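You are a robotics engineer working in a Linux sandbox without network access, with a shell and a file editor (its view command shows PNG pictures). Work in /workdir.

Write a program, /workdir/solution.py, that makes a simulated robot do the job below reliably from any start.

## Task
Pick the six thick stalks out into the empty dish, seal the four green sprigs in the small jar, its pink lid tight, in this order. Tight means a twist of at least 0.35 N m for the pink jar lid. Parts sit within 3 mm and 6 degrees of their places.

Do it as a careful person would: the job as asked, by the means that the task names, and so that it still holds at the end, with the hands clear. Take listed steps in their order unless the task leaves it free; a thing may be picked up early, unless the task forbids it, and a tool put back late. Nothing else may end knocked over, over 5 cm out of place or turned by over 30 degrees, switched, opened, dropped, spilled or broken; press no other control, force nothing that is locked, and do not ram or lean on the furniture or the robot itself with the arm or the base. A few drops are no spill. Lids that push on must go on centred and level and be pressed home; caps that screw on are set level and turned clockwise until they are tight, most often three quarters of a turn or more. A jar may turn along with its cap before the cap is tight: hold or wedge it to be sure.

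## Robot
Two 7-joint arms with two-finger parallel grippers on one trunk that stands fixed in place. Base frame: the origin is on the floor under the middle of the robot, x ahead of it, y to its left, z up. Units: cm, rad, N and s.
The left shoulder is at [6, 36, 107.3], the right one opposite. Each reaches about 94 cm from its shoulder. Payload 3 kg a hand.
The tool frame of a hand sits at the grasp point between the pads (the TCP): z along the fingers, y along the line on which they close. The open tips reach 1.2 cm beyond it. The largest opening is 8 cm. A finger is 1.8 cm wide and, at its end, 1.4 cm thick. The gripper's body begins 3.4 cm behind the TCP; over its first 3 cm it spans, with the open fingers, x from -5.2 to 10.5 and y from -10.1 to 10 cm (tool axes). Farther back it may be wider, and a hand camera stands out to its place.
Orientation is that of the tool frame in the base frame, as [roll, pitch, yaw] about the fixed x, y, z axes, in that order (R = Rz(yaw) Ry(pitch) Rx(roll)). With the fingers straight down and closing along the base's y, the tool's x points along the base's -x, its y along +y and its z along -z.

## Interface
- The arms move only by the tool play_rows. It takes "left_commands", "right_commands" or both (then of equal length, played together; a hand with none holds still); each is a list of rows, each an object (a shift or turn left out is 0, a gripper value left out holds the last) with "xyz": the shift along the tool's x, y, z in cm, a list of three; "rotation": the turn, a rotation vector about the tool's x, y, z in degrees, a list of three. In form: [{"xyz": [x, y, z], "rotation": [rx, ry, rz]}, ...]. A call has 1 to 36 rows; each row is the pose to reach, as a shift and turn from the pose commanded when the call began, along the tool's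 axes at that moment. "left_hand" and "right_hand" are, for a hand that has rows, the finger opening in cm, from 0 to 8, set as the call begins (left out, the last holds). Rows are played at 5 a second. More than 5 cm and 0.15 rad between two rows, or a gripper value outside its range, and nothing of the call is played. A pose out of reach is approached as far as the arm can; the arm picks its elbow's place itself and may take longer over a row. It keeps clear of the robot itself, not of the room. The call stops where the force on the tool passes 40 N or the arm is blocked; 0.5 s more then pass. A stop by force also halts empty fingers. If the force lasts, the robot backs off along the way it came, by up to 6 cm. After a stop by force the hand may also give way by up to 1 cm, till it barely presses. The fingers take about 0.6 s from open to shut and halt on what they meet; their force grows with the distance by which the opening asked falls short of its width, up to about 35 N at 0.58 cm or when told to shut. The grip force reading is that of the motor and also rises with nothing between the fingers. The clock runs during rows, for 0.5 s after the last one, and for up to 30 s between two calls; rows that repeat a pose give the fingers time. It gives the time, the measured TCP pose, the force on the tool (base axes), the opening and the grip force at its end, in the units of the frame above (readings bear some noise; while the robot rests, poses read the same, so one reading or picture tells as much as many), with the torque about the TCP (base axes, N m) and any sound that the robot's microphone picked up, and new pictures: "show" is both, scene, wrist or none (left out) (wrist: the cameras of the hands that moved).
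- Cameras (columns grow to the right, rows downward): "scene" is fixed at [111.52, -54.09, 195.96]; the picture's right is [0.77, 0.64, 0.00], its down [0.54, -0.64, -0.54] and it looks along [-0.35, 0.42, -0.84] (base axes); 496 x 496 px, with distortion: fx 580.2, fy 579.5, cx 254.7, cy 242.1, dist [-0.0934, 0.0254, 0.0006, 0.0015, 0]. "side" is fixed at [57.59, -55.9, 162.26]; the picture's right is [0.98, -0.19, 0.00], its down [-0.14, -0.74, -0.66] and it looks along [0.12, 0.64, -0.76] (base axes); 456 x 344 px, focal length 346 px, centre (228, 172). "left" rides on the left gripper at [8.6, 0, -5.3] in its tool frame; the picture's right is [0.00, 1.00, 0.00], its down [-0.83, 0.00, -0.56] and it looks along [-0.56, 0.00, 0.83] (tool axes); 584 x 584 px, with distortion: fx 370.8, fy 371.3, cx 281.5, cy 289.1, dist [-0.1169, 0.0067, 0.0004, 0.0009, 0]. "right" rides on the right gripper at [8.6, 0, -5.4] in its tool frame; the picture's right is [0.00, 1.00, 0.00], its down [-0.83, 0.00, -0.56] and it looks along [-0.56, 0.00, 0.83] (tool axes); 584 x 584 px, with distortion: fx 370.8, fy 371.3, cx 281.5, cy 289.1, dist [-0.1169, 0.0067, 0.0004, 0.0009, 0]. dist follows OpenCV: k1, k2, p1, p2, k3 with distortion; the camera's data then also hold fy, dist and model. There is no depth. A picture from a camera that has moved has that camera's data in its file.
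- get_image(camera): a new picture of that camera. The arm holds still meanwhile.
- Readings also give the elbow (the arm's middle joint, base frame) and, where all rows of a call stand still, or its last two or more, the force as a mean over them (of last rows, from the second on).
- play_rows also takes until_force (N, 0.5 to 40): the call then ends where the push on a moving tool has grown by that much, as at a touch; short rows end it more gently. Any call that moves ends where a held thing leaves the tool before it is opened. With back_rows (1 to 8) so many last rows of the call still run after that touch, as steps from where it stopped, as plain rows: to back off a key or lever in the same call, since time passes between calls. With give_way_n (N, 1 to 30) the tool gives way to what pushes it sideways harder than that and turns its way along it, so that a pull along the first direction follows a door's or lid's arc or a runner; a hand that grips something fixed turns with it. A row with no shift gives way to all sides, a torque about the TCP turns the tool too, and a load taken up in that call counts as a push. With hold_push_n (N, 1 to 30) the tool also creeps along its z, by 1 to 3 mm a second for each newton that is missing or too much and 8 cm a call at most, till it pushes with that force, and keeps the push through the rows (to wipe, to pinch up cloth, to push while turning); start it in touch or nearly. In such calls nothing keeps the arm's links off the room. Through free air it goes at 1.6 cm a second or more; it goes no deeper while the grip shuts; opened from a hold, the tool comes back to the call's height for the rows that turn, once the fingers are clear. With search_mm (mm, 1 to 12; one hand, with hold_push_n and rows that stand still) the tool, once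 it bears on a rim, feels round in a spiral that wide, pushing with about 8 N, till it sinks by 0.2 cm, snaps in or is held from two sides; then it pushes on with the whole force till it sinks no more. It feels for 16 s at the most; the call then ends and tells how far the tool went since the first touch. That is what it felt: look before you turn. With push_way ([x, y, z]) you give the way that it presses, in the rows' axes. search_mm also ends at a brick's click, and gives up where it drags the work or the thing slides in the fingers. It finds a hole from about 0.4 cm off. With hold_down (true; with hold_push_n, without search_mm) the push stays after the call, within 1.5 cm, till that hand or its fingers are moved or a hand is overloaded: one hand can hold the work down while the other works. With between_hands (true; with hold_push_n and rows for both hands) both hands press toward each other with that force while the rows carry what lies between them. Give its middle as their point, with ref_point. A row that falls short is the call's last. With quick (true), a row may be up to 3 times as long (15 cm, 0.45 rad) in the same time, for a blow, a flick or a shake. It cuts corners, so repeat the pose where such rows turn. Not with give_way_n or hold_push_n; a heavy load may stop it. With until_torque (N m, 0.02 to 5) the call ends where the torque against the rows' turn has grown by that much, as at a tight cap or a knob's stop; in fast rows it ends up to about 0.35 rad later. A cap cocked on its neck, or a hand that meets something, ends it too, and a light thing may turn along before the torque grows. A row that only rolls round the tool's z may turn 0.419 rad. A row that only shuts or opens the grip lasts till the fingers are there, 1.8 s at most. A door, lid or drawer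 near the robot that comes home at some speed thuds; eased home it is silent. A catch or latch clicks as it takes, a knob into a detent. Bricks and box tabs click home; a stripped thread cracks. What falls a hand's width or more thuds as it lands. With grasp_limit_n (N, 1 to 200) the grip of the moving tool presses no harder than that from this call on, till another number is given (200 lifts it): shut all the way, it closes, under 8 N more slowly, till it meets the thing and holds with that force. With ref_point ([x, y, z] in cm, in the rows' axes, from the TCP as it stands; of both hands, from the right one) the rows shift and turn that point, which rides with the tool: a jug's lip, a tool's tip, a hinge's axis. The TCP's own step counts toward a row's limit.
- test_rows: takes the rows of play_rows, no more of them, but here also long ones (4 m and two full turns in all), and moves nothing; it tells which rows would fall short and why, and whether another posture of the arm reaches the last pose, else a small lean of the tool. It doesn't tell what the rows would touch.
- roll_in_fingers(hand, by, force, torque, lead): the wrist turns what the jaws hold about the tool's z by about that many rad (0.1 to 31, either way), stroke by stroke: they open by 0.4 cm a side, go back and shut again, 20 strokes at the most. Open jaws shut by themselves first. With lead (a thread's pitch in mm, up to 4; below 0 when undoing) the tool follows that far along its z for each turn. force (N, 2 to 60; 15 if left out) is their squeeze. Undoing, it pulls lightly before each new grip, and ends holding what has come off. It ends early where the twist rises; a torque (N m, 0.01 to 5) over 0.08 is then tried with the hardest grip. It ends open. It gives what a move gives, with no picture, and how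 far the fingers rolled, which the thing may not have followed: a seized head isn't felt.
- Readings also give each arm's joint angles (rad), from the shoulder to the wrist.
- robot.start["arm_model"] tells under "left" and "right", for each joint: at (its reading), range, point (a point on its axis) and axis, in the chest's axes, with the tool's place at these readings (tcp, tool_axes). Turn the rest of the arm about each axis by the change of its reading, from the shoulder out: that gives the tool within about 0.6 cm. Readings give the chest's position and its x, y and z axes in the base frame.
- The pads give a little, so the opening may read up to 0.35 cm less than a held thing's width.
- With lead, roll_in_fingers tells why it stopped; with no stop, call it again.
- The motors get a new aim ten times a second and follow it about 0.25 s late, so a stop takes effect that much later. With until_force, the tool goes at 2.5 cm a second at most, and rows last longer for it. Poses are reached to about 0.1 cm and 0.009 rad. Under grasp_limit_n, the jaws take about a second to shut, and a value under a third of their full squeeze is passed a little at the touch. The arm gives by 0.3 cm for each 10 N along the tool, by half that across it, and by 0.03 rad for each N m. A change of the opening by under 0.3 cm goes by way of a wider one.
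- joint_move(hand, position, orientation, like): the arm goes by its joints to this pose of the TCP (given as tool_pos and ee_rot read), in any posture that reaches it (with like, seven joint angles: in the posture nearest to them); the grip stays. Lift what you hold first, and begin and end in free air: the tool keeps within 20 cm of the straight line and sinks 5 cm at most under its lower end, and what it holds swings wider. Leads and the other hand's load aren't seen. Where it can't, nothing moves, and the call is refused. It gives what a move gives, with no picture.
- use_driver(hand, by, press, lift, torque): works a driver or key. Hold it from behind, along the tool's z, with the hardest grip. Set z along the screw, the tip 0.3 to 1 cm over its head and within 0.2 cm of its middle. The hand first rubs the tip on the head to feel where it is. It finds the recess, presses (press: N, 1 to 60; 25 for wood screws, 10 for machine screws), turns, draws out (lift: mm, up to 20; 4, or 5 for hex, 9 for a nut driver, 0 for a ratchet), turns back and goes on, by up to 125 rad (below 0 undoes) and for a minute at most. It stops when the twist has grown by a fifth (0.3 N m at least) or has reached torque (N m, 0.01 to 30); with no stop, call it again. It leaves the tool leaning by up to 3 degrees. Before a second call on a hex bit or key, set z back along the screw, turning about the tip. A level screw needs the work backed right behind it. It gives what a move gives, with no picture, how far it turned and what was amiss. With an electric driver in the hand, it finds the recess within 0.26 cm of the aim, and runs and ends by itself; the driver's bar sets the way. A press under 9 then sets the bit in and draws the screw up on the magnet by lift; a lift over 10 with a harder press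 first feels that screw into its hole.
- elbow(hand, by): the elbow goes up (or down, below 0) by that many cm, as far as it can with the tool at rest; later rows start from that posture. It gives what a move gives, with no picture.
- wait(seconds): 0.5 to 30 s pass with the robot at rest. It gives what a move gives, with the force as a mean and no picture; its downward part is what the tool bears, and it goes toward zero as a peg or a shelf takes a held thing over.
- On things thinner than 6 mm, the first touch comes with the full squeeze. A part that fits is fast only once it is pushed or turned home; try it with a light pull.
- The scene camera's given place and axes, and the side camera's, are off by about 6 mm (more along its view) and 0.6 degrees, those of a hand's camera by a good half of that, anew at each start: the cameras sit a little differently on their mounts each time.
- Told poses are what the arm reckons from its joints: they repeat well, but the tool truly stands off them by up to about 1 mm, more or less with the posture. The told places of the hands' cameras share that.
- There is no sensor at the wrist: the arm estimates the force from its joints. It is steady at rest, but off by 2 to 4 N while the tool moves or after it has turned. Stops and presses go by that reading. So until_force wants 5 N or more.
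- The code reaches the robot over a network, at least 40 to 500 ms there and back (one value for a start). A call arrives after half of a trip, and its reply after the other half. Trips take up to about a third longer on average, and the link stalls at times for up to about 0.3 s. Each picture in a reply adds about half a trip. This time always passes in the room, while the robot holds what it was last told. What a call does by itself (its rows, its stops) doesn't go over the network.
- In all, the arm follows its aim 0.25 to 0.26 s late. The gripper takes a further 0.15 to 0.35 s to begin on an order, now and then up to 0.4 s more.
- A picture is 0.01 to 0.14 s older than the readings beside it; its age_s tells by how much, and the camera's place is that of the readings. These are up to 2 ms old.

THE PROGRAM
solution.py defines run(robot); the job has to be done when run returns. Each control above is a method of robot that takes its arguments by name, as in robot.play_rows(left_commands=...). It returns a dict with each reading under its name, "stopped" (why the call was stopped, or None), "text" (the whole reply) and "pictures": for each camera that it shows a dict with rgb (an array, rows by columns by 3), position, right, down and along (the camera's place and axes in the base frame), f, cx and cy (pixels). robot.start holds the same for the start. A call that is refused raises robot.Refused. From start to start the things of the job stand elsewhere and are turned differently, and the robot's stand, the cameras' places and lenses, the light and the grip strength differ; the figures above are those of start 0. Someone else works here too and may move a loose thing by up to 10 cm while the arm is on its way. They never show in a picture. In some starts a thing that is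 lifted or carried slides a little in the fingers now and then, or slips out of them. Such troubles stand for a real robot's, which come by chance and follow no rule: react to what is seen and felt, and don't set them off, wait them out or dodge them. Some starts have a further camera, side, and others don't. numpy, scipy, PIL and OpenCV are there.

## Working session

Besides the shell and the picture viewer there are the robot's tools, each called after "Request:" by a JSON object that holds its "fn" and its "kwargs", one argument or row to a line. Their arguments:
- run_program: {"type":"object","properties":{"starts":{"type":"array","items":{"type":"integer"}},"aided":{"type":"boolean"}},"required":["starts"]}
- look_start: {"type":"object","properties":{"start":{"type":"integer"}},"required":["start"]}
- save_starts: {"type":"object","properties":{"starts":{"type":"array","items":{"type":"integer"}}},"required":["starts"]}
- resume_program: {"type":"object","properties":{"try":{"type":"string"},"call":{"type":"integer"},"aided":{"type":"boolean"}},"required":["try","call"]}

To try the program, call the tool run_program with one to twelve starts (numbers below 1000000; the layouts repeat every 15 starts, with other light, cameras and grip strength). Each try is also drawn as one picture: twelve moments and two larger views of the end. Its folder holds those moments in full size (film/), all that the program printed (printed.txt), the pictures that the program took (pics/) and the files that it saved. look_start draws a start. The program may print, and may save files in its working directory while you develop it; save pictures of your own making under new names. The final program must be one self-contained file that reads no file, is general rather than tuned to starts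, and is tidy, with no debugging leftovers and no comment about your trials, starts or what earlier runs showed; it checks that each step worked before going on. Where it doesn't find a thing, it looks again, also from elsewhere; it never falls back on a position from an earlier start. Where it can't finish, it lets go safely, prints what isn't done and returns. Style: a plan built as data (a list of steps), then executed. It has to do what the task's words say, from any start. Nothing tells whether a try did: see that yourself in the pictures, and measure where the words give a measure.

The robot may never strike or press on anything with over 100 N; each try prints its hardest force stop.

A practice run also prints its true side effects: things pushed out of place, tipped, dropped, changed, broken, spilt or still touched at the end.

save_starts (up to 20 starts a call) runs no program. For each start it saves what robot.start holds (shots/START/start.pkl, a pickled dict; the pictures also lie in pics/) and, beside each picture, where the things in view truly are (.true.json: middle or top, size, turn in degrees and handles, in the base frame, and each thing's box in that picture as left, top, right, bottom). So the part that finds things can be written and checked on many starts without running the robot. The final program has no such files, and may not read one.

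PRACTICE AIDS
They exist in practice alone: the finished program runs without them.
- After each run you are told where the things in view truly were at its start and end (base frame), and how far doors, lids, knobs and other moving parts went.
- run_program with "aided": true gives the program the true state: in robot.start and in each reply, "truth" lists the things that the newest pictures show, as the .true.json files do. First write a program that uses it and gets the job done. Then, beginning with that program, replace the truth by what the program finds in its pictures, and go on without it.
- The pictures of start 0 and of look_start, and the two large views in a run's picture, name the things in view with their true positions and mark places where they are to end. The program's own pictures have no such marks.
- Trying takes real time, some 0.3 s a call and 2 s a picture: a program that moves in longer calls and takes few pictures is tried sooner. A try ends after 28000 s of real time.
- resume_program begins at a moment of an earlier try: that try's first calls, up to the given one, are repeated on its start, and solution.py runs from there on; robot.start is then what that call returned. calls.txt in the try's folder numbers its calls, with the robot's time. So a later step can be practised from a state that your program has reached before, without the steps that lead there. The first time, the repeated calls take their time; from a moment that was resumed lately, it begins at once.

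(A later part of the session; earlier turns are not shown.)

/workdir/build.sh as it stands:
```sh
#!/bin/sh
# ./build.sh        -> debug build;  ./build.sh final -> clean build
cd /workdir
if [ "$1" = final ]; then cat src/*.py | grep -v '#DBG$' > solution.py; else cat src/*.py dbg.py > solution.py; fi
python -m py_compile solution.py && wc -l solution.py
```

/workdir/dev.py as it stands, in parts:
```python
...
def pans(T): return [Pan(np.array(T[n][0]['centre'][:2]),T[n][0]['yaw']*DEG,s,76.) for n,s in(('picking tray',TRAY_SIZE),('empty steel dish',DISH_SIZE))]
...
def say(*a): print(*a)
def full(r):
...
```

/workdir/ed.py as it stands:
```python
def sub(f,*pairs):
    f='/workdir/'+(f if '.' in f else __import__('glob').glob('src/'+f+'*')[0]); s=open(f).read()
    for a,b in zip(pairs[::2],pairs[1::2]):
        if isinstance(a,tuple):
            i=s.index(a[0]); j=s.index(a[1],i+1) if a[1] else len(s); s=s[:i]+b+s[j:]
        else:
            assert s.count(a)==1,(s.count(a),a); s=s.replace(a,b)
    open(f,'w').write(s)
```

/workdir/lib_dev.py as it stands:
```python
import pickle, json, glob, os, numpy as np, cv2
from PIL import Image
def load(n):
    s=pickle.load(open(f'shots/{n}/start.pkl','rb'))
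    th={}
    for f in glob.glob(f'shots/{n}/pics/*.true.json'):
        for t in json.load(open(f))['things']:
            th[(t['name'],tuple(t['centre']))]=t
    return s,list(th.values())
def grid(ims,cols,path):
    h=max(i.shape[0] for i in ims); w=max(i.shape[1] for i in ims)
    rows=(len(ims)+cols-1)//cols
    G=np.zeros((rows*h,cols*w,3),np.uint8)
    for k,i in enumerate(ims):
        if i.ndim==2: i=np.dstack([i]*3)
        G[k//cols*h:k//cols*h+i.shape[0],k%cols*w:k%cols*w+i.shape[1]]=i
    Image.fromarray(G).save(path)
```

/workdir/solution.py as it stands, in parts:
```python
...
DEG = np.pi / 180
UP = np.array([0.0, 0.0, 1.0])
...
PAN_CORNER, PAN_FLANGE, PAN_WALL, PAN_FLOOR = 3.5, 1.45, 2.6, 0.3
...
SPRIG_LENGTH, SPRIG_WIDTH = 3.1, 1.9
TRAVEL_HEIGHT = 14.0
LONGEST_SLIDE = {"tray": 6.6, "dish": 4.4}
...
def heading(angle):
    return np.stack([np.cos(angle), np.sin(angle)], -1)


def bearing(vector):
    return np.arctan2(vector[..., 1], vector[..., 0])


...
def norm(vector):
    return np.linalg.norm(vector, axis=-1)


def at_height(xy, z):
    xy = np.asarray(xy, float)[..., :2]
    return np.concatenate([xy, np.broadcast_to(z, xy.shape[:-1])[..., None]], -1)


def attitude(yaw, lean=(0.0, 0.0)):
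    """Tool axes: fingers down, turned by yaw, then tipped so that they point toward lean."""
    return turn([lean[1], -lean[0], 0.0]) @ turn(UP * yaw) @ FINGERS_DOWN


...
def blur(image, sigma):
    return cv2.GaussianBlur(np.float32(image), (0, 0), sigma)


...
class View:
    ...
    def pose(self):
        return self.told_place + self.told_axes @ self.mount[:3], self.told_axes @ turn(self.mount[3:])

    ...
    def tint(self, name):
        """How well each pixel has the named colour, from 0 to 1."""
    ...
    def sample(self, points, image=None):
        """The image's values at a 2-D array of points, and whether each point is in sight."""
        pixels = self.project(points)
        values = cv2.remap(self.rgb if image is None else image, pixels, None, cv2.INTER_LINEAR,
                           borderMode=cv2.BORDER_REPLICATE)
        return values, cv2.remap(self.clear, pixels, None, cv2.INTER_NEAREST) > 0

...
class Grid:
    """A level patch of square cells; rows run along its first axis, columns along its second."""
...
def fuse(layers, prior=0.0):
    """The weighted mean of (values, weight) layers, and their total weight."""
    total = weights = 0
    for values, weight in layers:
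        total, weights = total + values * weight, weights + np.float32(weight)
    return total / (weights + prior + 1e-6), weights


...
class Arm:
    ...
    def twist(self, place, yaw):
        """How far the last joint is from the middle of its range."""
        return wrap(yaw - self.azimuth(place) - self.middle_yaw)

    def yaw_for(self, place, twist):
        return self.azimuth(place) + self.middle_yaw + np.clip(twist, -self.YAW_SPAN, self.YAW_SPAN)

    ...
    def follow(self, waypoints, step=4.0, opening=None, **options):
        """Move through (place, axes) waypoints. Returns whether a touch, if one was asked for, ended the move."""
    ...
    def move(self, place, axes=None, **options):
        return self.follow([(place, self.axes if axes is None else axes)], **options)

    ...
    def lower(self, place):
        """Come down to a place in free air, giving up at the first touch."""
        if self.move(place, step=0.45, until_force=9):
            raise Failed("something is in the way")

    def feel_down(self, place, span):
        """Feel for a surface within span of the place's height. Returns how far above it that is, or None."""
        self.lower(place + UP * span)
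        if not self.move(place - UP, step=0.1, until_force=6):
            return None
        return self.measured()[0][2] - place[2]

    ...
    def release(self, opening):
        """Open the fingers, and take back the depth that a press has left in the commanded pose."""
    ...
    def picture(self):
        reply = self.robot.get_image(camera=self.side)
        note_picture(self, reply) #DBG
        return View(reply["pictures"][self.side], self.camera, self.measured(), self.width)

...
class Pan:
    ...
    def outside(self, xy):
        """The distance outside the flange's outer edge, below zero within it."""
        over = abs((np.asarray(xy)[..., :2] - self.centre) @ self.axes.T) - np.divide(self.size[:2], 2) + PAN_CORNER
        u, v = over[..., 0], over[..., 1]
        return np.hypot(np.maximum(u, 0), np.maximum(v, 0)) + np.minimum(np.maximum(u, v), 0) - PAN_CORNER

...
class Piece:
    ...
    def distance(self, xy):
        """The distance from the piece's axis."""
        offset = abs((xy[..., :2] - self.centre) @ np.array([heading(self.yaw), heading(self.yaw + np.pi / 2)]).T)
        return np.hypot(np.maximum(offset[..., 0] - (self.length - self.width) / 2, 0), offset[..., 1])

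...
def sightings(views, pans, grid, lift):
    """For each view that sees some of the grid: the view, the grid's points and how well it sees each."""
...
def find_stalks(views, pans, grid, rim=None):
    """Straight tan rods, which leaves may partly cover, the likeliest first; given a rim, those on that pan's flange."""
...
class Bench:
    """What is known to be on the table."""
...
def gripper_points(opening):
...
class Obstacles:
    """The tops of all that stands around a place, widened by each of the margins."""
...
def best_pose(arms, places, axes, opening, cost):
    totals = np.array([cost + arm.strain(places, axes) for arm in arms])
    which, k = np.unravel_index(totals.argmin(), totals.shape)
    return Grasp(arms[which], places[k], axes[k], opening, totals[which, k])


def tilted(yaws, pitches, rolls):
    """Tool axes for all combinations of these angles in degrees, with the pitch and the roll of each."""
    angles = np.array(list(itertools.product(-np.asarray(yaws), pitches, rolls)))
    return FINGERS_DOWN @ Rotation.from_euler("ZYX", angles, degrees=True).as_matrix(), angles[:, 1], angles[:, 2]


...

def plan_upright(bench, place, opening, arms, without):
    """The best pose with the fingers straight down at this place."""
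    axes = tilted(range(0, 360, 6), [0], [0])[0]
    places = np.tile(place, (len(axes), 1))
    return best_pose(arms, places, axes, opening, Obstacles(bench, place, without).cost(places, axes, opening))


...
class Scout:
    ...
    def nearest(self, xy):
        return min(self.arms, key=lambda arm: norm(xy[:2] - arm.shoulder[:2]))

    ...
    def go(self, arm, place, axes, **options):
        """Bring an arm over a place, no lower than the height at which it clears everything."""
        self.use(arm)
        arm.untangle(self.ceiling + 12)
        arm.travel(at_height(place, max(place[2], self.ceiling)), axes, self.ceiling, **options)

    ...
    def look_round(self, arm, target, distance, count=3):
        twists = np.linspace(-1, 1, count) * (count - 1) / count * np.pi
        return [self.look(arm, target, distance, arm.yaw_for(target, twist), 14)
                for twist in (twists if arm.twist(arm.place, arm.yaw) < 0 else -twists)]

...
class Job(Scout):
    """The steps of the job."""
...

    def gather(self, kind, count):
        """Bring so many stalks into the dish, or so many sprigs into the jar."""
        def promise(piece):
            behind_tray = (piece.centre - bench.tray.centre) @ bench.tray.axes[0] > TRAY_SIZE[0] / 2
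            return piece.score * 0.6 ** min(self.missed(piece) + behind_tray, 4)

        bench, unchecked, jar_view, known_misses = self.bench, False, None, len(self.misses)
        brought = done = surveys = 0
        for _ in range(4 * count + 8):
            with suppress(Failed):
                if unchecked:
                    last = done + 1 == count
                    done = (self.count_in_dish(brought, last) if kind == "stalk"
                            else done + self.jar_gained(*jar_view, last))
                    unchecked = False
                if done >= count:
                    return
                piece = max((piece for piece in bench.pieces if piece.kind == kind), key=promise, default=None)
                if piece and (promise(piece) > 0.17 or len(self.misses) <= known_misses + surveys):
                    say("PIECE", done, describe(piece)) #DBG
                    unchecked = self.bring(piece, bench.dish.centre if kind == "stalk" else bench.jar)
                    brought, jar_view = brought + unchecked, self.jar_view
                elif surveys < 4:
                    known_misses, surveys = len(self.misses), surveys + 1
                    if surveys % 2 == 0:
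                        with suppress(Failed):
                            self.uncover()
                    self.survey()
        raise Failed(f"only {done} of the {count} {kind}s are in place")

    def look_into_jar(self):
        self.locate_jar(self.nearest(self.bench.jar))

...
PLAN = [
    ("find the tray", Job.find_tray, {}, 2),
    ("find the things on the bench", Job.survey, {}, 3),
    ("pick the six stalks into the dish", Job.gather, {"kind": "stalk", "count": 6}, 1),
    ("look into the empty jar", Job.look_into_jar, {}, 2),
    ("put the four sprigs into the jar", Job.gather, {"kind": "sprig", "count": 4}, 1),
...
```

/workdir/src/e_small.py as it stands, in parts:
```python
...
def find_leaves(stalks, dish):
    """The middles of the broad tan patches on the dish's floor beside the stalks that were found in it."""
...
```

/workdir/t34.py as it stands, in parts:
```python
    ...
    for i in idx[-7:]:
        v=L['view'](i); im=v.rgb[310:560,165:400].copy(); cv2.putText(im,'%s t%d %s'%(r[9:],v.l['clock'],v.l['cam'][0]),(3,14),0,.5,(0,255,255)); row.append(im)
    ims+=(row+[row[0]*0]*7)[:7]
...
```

View /workdir/v/a.png

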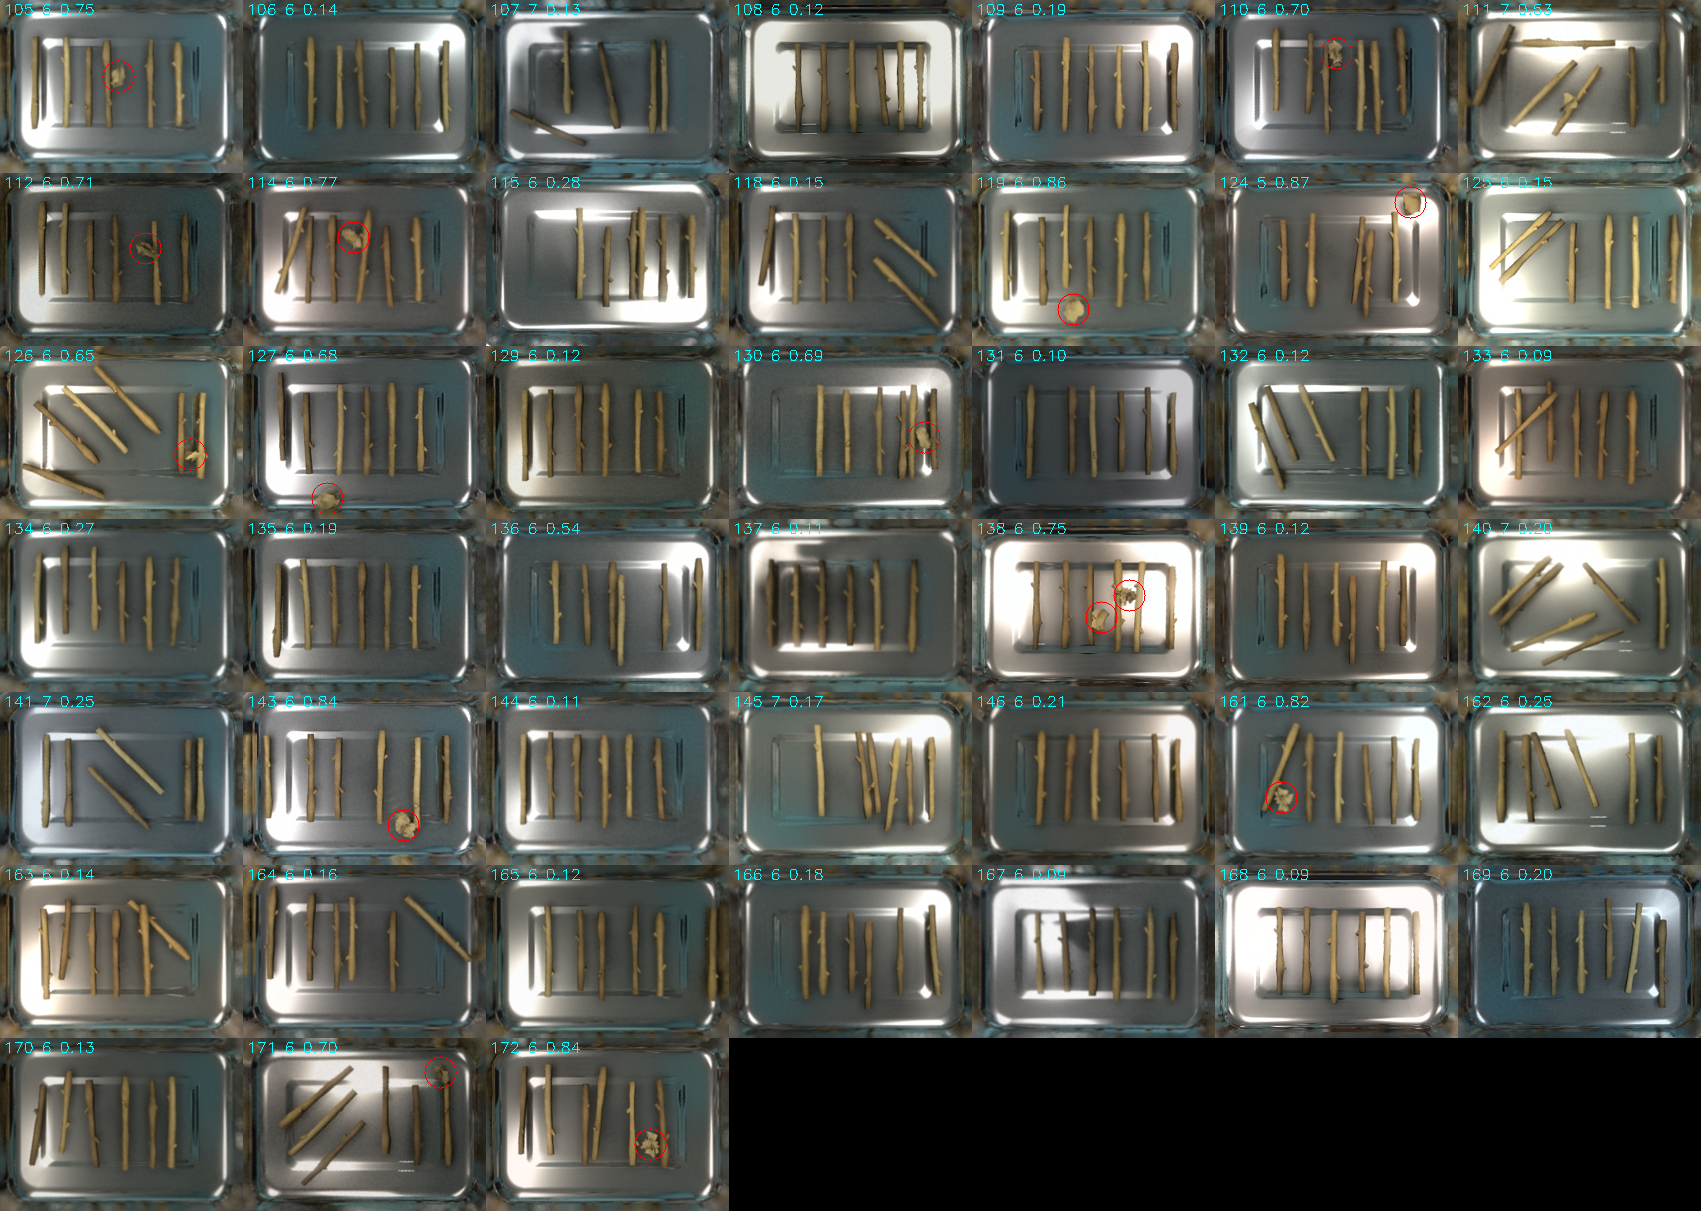

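```bash
cd /workdir && cat > t36.py <<'E'
from dev import *
import sys
for r in sorted(sum([glob.glob('runs/%s_start*'%a) for a in sys.argv[1:]],[])):
    try: L=full(r)
    except Exception as e: continue
    idx=L['idx']('count_in_dish','look_round')[-3:]
    if not idx: continue
    V=[L['view'](i) for i in idx]; d=V[0].pans[1]
    S=[s for s in find_stalks(V,V[0].pans,Grid(d.centre,np.divide(d.size[:2],2),0.08,d.yaw)) if s.score>.42 and d.outside(s.centre)<-2]
    if len(S)!=6 or min(s.score for s in S)<.75: print(r[14:],len(S),' '.join('%.2f/in%.1f/d%.1f'%(s.score,-d.outside(s.centre),np.min([o.distance(s.spine) for o in S if o is not s and o.score>s.score]+[np.full(7,9)],0).mean()) for s in S[-3:]))
E
python t36.py 027 029 035 036 037
python - <<'E'
from ed import sub
sub('f',"def plan_upright(",'''def plan_pinch(bench, spot, arms):
    """The best pose for pinching up a leaf in a pan, if need be with a corner of the tips down between two stalks."""
    axes, pitch, _ = tilted(range(0, 360, 10), range(-36, 37, 12), [0])
    obstacles, lowest, found = Obstacles(bench, spot), (gripper_points(2.8) @ axes[:, 2].T).min(0), []
    for aside in (-0.7, -0.35, 0, 0.35, 0.7):
        tip = axes @ (aside, 0, 1.2)
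        places = at_height(spot - tip[:, :2], bench.table + PAN_FLOOR - lowest)
        tight = np.mean([obstacles.cost(places + 0.2 * UP, axes, opening) for opening in (0, 2.8)], 0)
        cost = 0.5 * tight + abs(aside) + 5 * (tip[:, 2] - lowest) + (pitch / 50) ** 2
        found.append(best_pose(arms, places, axes, 2.8, cost))
    return min(found, key=lambda pose: pose.cost)


def plan_upright(''')
sub('h',
'''    def gather(self, kind, count):
        """Bring so many stalks into the dish, or so many sprigs into the jar."""
''','''    def gather(self, kind, count, brought=0):
        """Bring so many stalks into the dish, or so many sprigs into the jar. Stalks brought before are counted."""
''',
'''        bench, unchecked, jar_view, known_misses = self.bench, False, None, len(self.misses)
        brought = done = surveys = 0
''','''        bench, jar_view, known_misses = self.bench, None, len(self.misses)
        unchecked, done, surveys = brought > 0, max(brought - 1, 0), 0
''',
"    def look_into_jar(self):",'''    def return_leaf(self, pinch):
        """Pinch a leaf up from the dish and let it go low over the near end of the tray."""
        bench, arm = self.bench, pinch.arm
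        self.go(arm, pinch.place, pinch.axes, opening=pinch.opening)
        level = arm.feel_down(pinch.place, 1.2) or 0.0
        arm.move(pinch.place + UP * (level + 0.06))
        arm.follow([(arm.place, arm.axes)] * 6, opening=LEAF_GRIP, grasp_limit_n=10)
        say("pinch", pinch.place, np.round(pinch.axes[2, :2] / DEG), pinch.cost, "level", level, "width", arm.width) #DBG
        arm.move(arm.place + UP * 5, step=1)
        place = at_height(bench.tray.centre + 5 * heading(bearing(arm.shoulder[:2] - bench.tray.centre)), bench.tray.top)
        self.go(arm, place, attitude(arm.yaw_for(place, arm.twist(arm.place, arm.yaw))))
        arm.picture() #DBG
        arm.lower(place)
        arm.release(8)
        arm.picture() #DBG

    def clear_dish(self, count):
        """Take leaves that came along with the stalks back to the tray, counting the stalks again after each."""
        bench = self.bench
        for _ in range(4):
            pinches = [plan_pinch(replace(bench, pieces=self.laid), spot, self.arms)
                       for spot in find_leaves(self.laid, bench.dish)]
            pinch = min(pinches, key=lambda pose: pose.cost, default=None)
            say("leaves in dish", [p.cost for p in pinches]) #DBG
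            if not pinch or pinch.cost == np.inf:
                break
            with suppress(Failed):
                self.return_leaf(pinch)
            self.gather("stalk", count, count)
        if find_leaves(self.laid, bench.dish):
            print("A stray leaf is left among the stalks in the dish.")

    def look_into_jar(self):''',
'''    ("look into the empty jar"''','''    ("take stray leaves back to the tray", Job.clear_dish, {"count": 6}, 1),
    ("look into the empty jar"''')
sub('a',"TRAVEL_HEIGHT = 14.0","LEAF_GRIP = 0.7\nTRAVEL_HEIGHT = 14.0")
E
cat > exp3.py <<'E'

def trial(job):
    global LEAF_GRIP
    b = job.bench
    job.gather("stalk", 3)
    for rnd, ask in enumerate((0.7, 1.0, 0.7, 0.45)):
        arm = job.nearest(b.dish.centre)
        views = job.look_round(arm, at_height(b.tray.centre, b.table), 25, 2)
        g = Grid(b.tray.centre, (5, 9), 0.1, b.tray.yaw)
        tan = fuse((v.sample(p, v.tint("tan"))[0], w) for v, p, w in sightings(views, b.pans, g, 0.3))[0]
        sc = blur(tan, 4) - 1.3 * blur(tan, 12) - sum(p.distance(g.xy) < 2.6 for p in b.pieces if p.score > .15)
        spot = g.xy.reshape(-1, 2)[sc.argmax()]
        try:
            p = plan_pinch(b, spot, [arm]); job.go(arm, p.place, p.axes, opening=2.8)
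            lv = arm.feel_down(p.place, 1.2) or 0; arm.move(p.place + UP * (lv + .06))
            arm.follow([(arm.place, arm.axes)] * 6, opening=0.7, grasp_limit_n=10); say("FETCH", sc.max(), lv, arm.width)
            arm.move(arm.place + UP * 5, step=1)
            pair = min(itertools.combinations(job.laid[:3], 2), key=lambda q: abs(norm(q[0].centre - q[1].centre) - 2.2))
            place = at_height((pair[0].centre + pair[1].centre) / 2 + (rnd - 1.5) * 1.3 * heading(pair[0].yaw), b.table + 2.6)
            job.go(arm, place, attitude(arm.yaw_for(place, 0))); arm.lower(place); arm.release(4)
        except Failed as why: say("SETBACK", why)
        LEAF_GRIP = ask; say("ASK", ask)
        job.gather("stalk", 3, 3); job.clear_dish(3)
PLAN[2:] = [("trial", trial, {}, 1)]
E
./build.sh; cat exp3.py >> solution.py; python -m py_compile solution.py; python - <<'E'
from dev import *
import time
for r in ('037_start172','037_start161','037_start171','035_start138','035_start143','029_start126','029_start130','029_start127','027_start105','027_start110','027_start114'):
    L=full(r); V=[L['view'](i) for i in L['idx']('count_in_dish','look_round')[-3:]]; t,d=V[0].pans
    S=[s for s in find_stalks(V,V[0].pans,Grid(d.centre,np.divide(d.size[:2],2),0.08,d.yaw)) if s.score>.42 and d.outside(s.centre)<-2]
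    g=Grid(d.centre,5,1); b=Bench(t,d,None,None,(g,np.zeros(g.shape)),S)
    class A:
        def strain(s,p,a): return 0*p[:,0]
    for f in find_leaves(S,d):
        t0=time.time(); p=plan_pinch(b,f,[A()]); print(r,p.cost,np.round(p.axes[2,:2]/DEG),round(time.time()-t0,2))
E
```

```text
107 7 0.85/in7.9/d1.2 0.57/in7.4/d0.3 0.54/in7.4/d0.2
111 7 0.88/in4.7/d2.6 0.78/in7.3/d2.4 0.48/in5.2/d0.5
115 6 0.88/in7.8/d2.1 0.74/in8.2/d1.7 0.68/in8.3/d0.7
124 5 0.91/in7.0/d2.2 0.80/in7.5/d2.2 0.79/in8.5/d1.1
130 6 0.75/in4.5/d4.5 0.73/in6.2/d1.7 0.71/in6.8/d0.6
133 6 0.79/in7.0/d4.0 0.75/in6.5/d1.4 0.61/in7.6/d1.3
138 6 0.88/in8.4/d2.4 0.80/in8.4/d1.8 0.75/in8.5/d1.7
140 7 0.91/in7.6/d2.1 0.85/in4.8/d3.2 0.69/in5.4/d0.6
141 7 0.85/in5.0/d4.0 0.78/in6.3/d1.3 0.61/in5.6/d0.3
145 7 0.77/in8.2/d2.6 0.73/in8.0/d1.0 0.44/in8.3/d0.2
157 7 0.90/in8.3/d2.8 0.87/in3.5/d3.3 0.65/in3.0/d0.5
163 6 0.93/in8.4/d2.2 0.89/in6.9/d1.7 0.66/in6.7/d1.6
1992 solution.py
037_start172 1.47781030738338 [23.  0.] 0.07
037_start161 1.57781030738338 [23.  0.] 0.06
037_start171 1.7863028598995356 [12. -0.] 0.07
035_start138 1.25 [0. 0.] 0.07
035_start138 1.5 [0. 0.] 0.07
035_start143 1.8001483188306135 [12.  0.] 0.06
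029_start126 1.5 [0. 0.] 0.07
029_start130 3.2416846956238494 [-12.   0.] 0.07
029_start127 1.5 [0. 0.] 0.07
027_start105 1.5 [0. 0.] 0.07
027_start110 1.7863028598995345 [-12.   0.] 0.07
027_start114 1.47781030738338 [23.  0.] 0.08
```

Request:
{"fn": "run_program", "kwargs": {
  "starts": [164,166,162,170],
  "aided": true
}}

```text
start 164: the program ran to its end; ended at 1141 s after 403 calls; force stops 0; side effects: none; picture: runs/038_start164/film.png
truly, at the start (base frame, cm): empty steel dish middle [65.6, -22.0, 77.5], turned -91.0 degrees; thick stalk middle [78.3, 27.8, 76.3], turned -77.0 degrees; thick stalk middle [66.3, 4.8, 76.6], turned -35.0 degrees; thick stalk middle [81.9, 16.4, 76.3], turned -95.0 degrees; thick stalk middle [80.5, -1.9, 76.3], turned 94.0 degrees; thick stalk middle [82.1, 6.9, 76.3], turned -117.0 degrees; thick stalk middle [66.1, 38.2, 76.3], turned 41.0 degrees; sample jar middle [73.0, 29.5, 80.4], turned -90.0 degrees; green sprig middle [76.8, 42.0, 76.9], turned -67.0 degrees; green sprig middle [85.4, 34.1, 76.9], turned -162.0 degrees; green sprig middle [54.7, -8.4, 76.9], turned -88.0 degrees; green sprig middle [59.1, 39.7, 76.9], turned -146.0 degrees; pink jar lid middle [62.0, 30.0, 76.8], turned -90.0 degrees; picking tray middle [67.5, 6.0, 78.2], turned 0.0 degrees; small screw lid middle [86.0, 26.0, 76.7], turned -90.0 degrees
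truly, at the end (base frame, cm): empty steel dish middle [65.6, -21.8, 77.5], turned -91.0 degrees; thick stalk middle [63.2, -20.5, 76.6], turned -89.0 degrees; thick stalk middle [66.2, -22.0, 76.6], turned -91.0 degrees; thick stalk middle [81.9, 16.4, 76.3], turned -95.0 degrees; thick stalk middle [80.5, -1.9, 76.3], turned 94.0 degrees; thick stalk middle [82.1, 6.9, 76.3], turned -117.0 degrees; thick stalk middle [60.1, -22.6, 76.6], turned -79.0 degrees; sample jar middle [69.5, 49.4, 80.4], turned -74.0 degrees; green sprig middle [76.8, 42.0, 76.9], turned -67.0 degrees; green sprig middle [85.4, 34.1, 76.9], turned -162.0 degrees; green sprig middle [54.7, -8.4, 76.9], turned -88.0 degrees; green sprig middle [59.1, 39.7, 76.9], turned -146.0 degrees; pink jar lid middle [62.0, 30.0, 76.8], turned -90.0 degrees; batch card middle [88.5, -25.0, 76.1], turned -87.0 degrees; picking tray middle [67.4, 5.9, 78.2], turned 0.0 degrees; tongs middle [96.6, -8.4, 77.5], turned 2.0 degrees
Done. | real 1926s cpu 61s pics 129

start 166: the program ran to its end; ended at 1056 s after 396 calls; force stops 0; side effects: none; picture: runs/038_start166/film.png
truly, at the start (base frame, cm): empty steel dish middle [66.7, -24.1, 77.5], turned -104.0 degrees; thick stalk middle [63.9, -0.2, 76.6], turned 159.0 degrees; thick stalk middle [54.6, 3.2, 76.3], turned -101.0 degrees; thick stalk middle [73.4, 15.1, 76.6], turned -108.0 degrees; thick stalk middle [69.5, -11.2, 76.3], turned -177.0 degrees; thick stalk middle [81.3, 35.8, 76.3], turned 138.0 degrees; thick stalk middle [74.4, 26.4, 76.3], turned -169.0 degrees; sample jar middle [72.7, 32.8, 80.4], turned 94.0 degrees; green sprig middle [62.5, 40.3, 76.9], turned 93.0 degrees; green sprig middle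 [82.3, 16.5, 76.9], turned -46.0 degrees; green sprig middle [56.8, 24.0, 76.9], turned -26.0 degrees; green sprig middle [67.5, 39.8, 76.9], turned 27.0 degrees; pink jar lid middle [64.1, 30.8, 76.8], turned -92.0 degrees; picking tray middle [67.5, 6.0, 78.2], turned 0.0 degrees
truly, at the end (base frame, cm): empty steel dish middle [66.7, -24.1, 77.5], turned -104.0 degrees; thick stalk middle [63.7, -0.7, 76.6], turned 159.0 degrees; thick stalk middle [63.2, -21.7, 76.6], turned -103.0 degrees; thick stalk middle [73.2, 14.9, 76.6], turned -107.0 degrees; thick stalk middle [67.6, -23.2, 76.6], turned 175.0 degrees; thick stalk middle [59.8, -22.9, 76.6], turned 78.0 degrees; thick stalk middle [74.4, 26.4, 76.3], turned -169.0 degrees; sample jar middle [72.7, 32.8, 80.4], turned 94.0 degrees; green sprig middle [62.5, 40.3, 76.9], turned 93.0 degrees; green sprig middle [82.3, 16.5, 76.9], turned -46.0 degrees; green sprig middle [56.8, 24.0, 76.9], turned -26.0 degrees; green sprig middle [67.5, 39.8, 76.9], turned 27.0 degrees; pink jar lid middle [64.1, 30.8, 76.8], turned -92.0 degrees; batch card middle [88.5, -25.0, 76.1], turned -87.0 degrees; picking tray middle [67.3, 5.5, 78.2], turned 0.0 degrees; teapot middle [81.0, -58.0, 95.7], turned -80.0 degrees
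truly, parts that move: scale tare button slides from 0 (shut) to 2 (open) mm: -0 at the start, -0 to -0 on the way, -0 at the end
 209 SETBACK the load slipped out of the fingers
Done. | real 1845s cpu 69s pics 126

start 162: the program ran to its end; ended at 647 s after 254 calls; force stops 0; side effects: none; picture: runs/038_start162/film.png
truly, at the start (base frame, cm): empty steel dish middle [70.1, -24.2, 77.5], turned 117.0 degrees; thick stalk middle [69.2, 27.3, 76.3], turned -37.0 degrees; thick stalk middle [53.6, 23.5, 76.3], turned -109.0 degrees; thick stalk middle [71.0, -3.0, 76.6], turned 40.0 degrees; thick stalk middle [63.0, 0.5, 76.6], turned 104.0 degrees; thick stalk middle [54.8, -5.1, 76.3], turned 103.0 degrees; thick stalk middle [54.0, 5.1, 76.3], turned -107.0 degrees; sample jar middle [72.2, 35.8, 80.4], turned 33.0 degrees; green sprig middle [83.2, 34.4, 76.9], turned -53.0 degrees; green sprig middle [82.2, 16.4, 76.9], turned -108.0 degrees; green sprig middle [73.7, 3.0, 77.2], turned 114.0 degrees; green sprig middle [72.3, 15.0, 77.2], turned -162.0 degrees; pink jar lid middle [60.7, 31.3, 76.8], turned -114.0 degrees; picking tray middle [67.5, 6.0, 78.2], turned 0.0 degrees; small screw lid middle [86.0, 26.0, 76.7], turned -90.0 degrees; open packing jar middle [92.5, 18.5, 81.2], turned -75.0 degrees
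truly, at the end (base frame, cm): empty steel dish middle [70.2, -24.2, 77.5], turned 117.0 degrees; thick stalk middle [69.7, -23.1, 76.6], turned 140.0 degrees; thick stalk middle [53.6, 23.5, 76.3], turned -109.0 degrees; thick stalk middle [72.9, -3.1, 76.6], turned 39.0 degrees; thick stalk middle [64.9, 1.1, 76.6], turned 107.0 degrees; thick stalk middle [74.0, -22.1, 76.6], turned 117.0 degrees; thick stalk middle [66.2, -26.2, 76.6], turned -63.0 degrees; sample jar middle [72.2, 35.8, 80.4], turned 33.0 degrees; green sprig middle [83.2, 34.4, 76.9], turned -53.0 degrees; green sprig middle [82.2, 16.4, 76.9], turned -108.0 degrees; green sprig middle [75.7, 3.1, 77.2], turned 123.0 degrees; green sprig middle [74.1, 14.9, 77.2], turned -163.0 degrees; pink jar lid middle [60.7, 31.3, 76.8], turned -114.0 degrees; batch card middle [88.5, -25.0, 76.1], turned -87.0 degrees; picking tray middle [69.3, 6.0, 78.2], turned 0.0 degrees; tongs middle [96.6, -8.4, 77.5], turned 2.0 degrees
Done. | real 1166s cpu 55s pics 81

start 170: the program ran to its end; ended at 747 s after 277 calls; force stops 0; side effects: none; picture: runs/038_start170/film.png
truly, at the start (base frame, cm): empty steel dish middle [69.1, -22.3, 77.5], turned 97.0 degrees; thick stalk middle [79.4, 28.3, 76.3], turned -100.0 degrees; thick stalk middle [65.1, 26.2, 76.3], turned -161.0 degrees; thick stalk middle [71.0, -3.0, 76.6], turned 40.0 degrees; thick stalk middle [62.6, 0.9, 76.6], turned -107.0 degrees; thick stalk middle [70.5, 3.2, 76.6], turned 18.0 degrees; thick stalk middle [54.6, 12.8, 76.3], turned -107.0 degrees; sample jar middle [81.6, 37.7, 80.4], turned -6.0 degrees; green sprig middle [71.9, 26.5, 76.9], turned -142.0 degrees; green sprig middle [83.9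, 13.2, 76.9], turned 171.0 degrees; green sprig middle [58.2, 26.7, 76.9], turned 69.0 degrees; green sprig middle [82.8, 1.7, 76.9], turned 94.0 degrees; pink jar lid middle [64.2, 33.9, 76.8], turned -97.0 degrees; picking tray middle [67.5, 6.0, 78.2], turned 0.0 degrees; batch card middle [88.5, -25.0, 76.1], turned -87.0 degrees; tongs middle [96.6, -8.4, 77.5], turned 2.0 degrees
truly, at the end (base frame, cm): empty steel dish middle [69.1, -22.2, 77.5], turned 97.0 degrees; thick stalk middle [63.3, -20.6, 76.6], turned 53.0 degrees; thick stalk middle [68.9, -20.2, 76.6], turned 73.0 degrees; thick stalk middle [71.1, -3.1, 76.6], turned 40.0 degrees; thick stalk middle [62.6, 1.0, 76.6], turned -107.0 degrees; thick stalk middle [70.6, 3.2, 76.6], turned 18.0 degrees; thick stalk middle [65.3, -22.1, 76.6], turned -128.0 degrees; sample jar middle [81.6, 37.7, 80.4], turned -6.0 degrees; green sprig middle [71.9, 26.5, 76.9], turned -142.0 degrees; green sprig middle [83.9, 13.2, 76.9], turned 171.0 degrees; green sprig middle [58.2, 26.7, 76.9], turned 69.0 degrees; green sprig middle [82.8, 1.7, 76.9], turned 94.0 degrees; pink jar lid middle [64.2, 33.9, 76.8], turned -97.0 degrees; batch card middle [88.5, -25.0, 76.1], turned -87.0 degrees; picking tray middle [67.6, 5.9, 78.2], turned 0.0 degrees; tongs middle [96.6, -8.4, 77.5], turned 2.0 degrees
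truly, parts that move: scale tare button slides from 0 (shut) to 2 (open) mm: -0 at the start, -0 to -0 on the way, -0 at the end
Done. | real 1274s cpu 53s pics 88
```

```bash
cd /workdir && for s in 164 166 162 170; do echo == $s; grep "FETCH\|ASK\|pinch\|leaves in dish\|stray" runs/038_start$s/log.txt | sed 's/np.float64//g; s/\([0-9]\.[0-9][0-9]\)[0-9]*/\1/g; s/leaves in dish/L/; s/  */ /g' | cut -c1-90 | tr '\n' '|' | sed 's/| *[0-9]* FETCH/\nFETCH/g'; echo; done; python - <<'E'
from dev import *
ims=[]
for r in ('038_start164','038_start166','038_start162','038_start170'):
    L=full(r); last=-99
    for i in L['idx']('count_in_dish','look_round'):
        v=L['view'](i)
        if v.l['clock']-last<25: continue
        last=v.l['clock']; d=v.pans[1]; g=Grid(d.centre,(6.5,9),0.085,d.yaw)
        im=v.sample(at_height(g.xy,76.6))[0].copy(); cv2.putText(im,'%s t%d %s'%(r[9:],last,'pinched' if 'clear_dish' in v.l['tags'] else ''),(3,14),0,.5,(0,255,255)); ims.append(im)
grid(ims,8,'v/a.png')
E
```

```text
== 164
 439 FETCH 0.45 -0.00 1.23| 452 ASK 0.70| 470 L [(1.51)]| 488 pinch [ 62.76 -19.67 77.5 ] [0. 0.] 1.51 level 0.53 width 0.63| 520 L [(0.56)]| 545 pinch [ 61.21 -20.08 77.5 ] [0. 0.] 0.56 level 0.02 width 0.77| 578 L [(1.53)]| 601 pinch [ 63.17 -17.36 77.67] [12. 0.] 1.54 level -0.02 width 0.70| 633 L []
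FETCH 0.49 -0.00 0.70| 680 ASK 1.00| 698 L [(1.69)]| 720 pinch [ 64.74 -20.86 77.77] [23. 0.] 1.69 level 0.03 width 1.05| 751 L []
FETCH 0.51 -0.00 0.66| 797 ASK 0.70| 815 L [(1.68)]| 837 pinch [ 64.49 -22.19 77.77] [23. 0.] 1.69 level -0.01 width 0.94| 871 L [(1.64)]| 892 pinch [ 64.89 -22.25 77.77] [23. 0.] 1.64 level 0.17 width 0.66| 921 L [(1.68)]| 945 pinch [ 64.46 -22.16 77.77] [23. 0.] 1.69 level -0.01 width 1.23| 976 L [(1.63)]| 998 pinch [ 64.93 -22.14 77.77] [23. 0.] 1.64 level 0.20 width 0.88|A stray leaf is left among the stalks in the dish.
FETCH 0.48 -0.01 0.70|1074 ASK 0.45|1092 L [(1.59)]|1110 pinch [ 64.86 -22.68 77.77] [23. 0.] 1.59 level 0.13 width 0.42|1140 L []|
== 166
 461 FETCH 0.53 -0.09 0.77| 473 ASK 0.70| 489 L [(1.69)]| 510 pinch [ 61.17 -24.59 77.88] [-23. 0.] 1.69 level -0.09 width 1.25| 538 L []
FETCH 0.32 -0.09 0.67| 581 ASK 1.00| 597 L [(inf), (0.10), (1.69)]| 618 pinch [ 70.12 -29.18 77.61] [0. 0.] 0.10 level -0.09 width 1.06| 645 L [(inf), (1.69)]| 665 pinch [ 61.39 -23.67 77.88] [-23. 0.] 1.69 level -0.08 width 1.32| 693 L [(inf)]|A stray leaf is left among the stalks in the dish.
FETCH 0.44 -0.09 0.83| 735 ASK 0.70| 751 L [(inf), (1.69)]| 769 pinch [ 62.07 -21.64 77.88] [-23. 0.] 1.69 level 0.02 width 0.73| 797 L [(inf), (1.59)]| 820 pinch [ 61.15 -22.18 77.88] [23. 0.] 1.59 level -0.01 width 0.74| 848 L [(inf), (1.69)]| 871 pinch [ 62.36 -21.71 77.88] [-23. 0.] 1.69 level 0.12 width 0.80| 898 L [(inf), (1.49)]| 922 pinch [ 61.29 -21.92 77.88] [23. 0.] 1.49 level -0.10 width 0.80|A stray leaf is left among the stalks in the dish.
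FETCH 0.31 -0.10 0.74| 993 ASK 0.45|1009 L [(inf), (1.69)]|1028 pinch [ 61.79 -20.97 77.88] [23. 0.] 1.70 level -0.09 width 0.48|1055 L [(inf)]|A stray leaf is left among the stalks in the dish.|
== 162
 408 FETCH 0.31 0.01 0.62| 420 ASK 0.70| 435 L [(0.90)]| 454 pinch [ 69.95 -21.11 77.54] [0. 0.] 0.90 level 0.01 width 0.78| 481 L []
FETCH 0.50 0.55 0.78| 523 ASK 1.00| 538 L []
FETCH 0.48 0.51 0.78| 579 ASK 0.70| 595 L []
FETCH 0.48 0.54 0.75| 631 ASK 0.45| 646 L []|
== 170
 399 FETCH 0.32 -0.12 0.65| 411 ASK 0.70| 427 L [(1.71)]| 445 pinch [ 63.56 -22.67 77.92] [23. -0.] 1.71 level -0.02 width 1.19| 472 L []
FETCH 0.29 -0.13 0.76| 514 ASK 1.00| 530 L []
FETCH 0.34 0.38 0.73| 572 ASK 0.70| 588 L []
FETCH 0.32 -0.13 0.86| 629 ASK 0.45| 645 L [(1.81)]| 668 pinch [ 66.11 -19.64 77.82] [12. 0.] 1.82 level 0.17 width 0.68| 695 L [(1.81)]| 720 pinch [ 66.03 -19.53 77.82] [12. 0.] 1.82 level 0.13 width 0.54| 746 L []|
```

View /workdir/v/a.png

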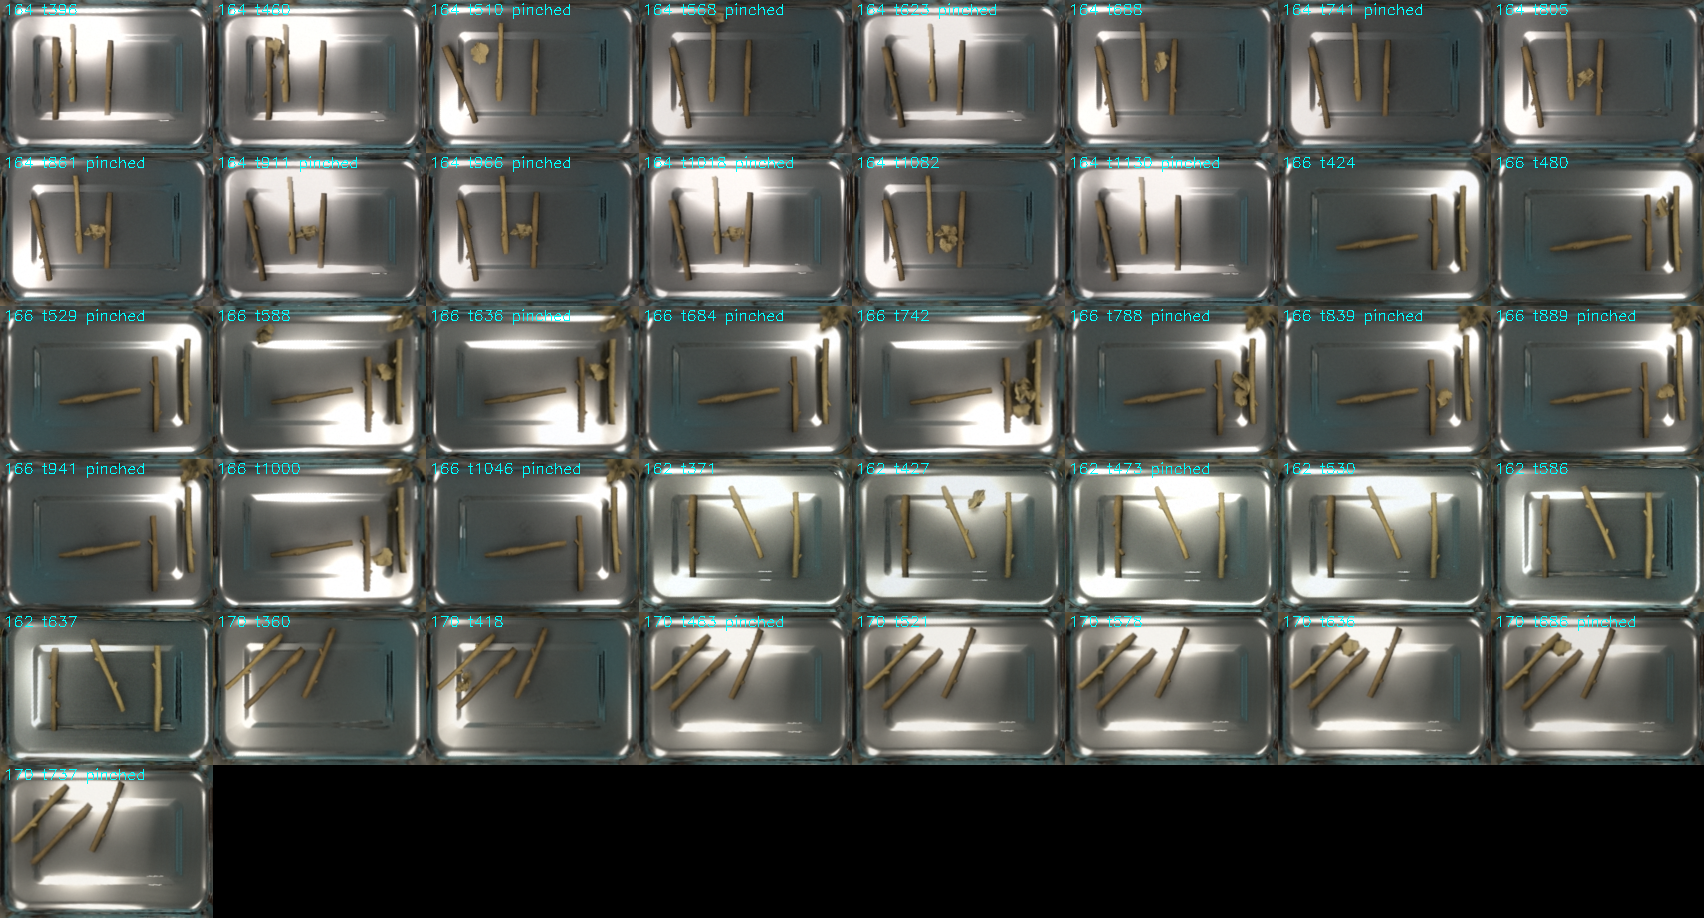

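```bash
cd /workdir; python - <<'E'
from dev import *
ims=[]
for r in ('038_start164','038_start166','038_start162','038_start170'):
    L=full(r); idx=L['idx']('return_leaf')
    for i,j in zip(idx[::2],idx[1::2]):
        a,b=L['view'](i),L['view'](j); im=np.hstack([a.rgb[375:515,225:340],b.rgb[375:515,135:225],b.rgb[375:515,340:430]]).copy()
        im=np.uint8(255*(im/255.)**.6); im[:,:3]=255
        cv2.putText(im,'%s t%d w%.2f'%(r[9:],a.l['clock'],a.l['width']),(5,14),0,.5,(0,255,255)); ims.append(im)
grid(ims,5,'v/a.png')
E
```

```text
(no output)
```

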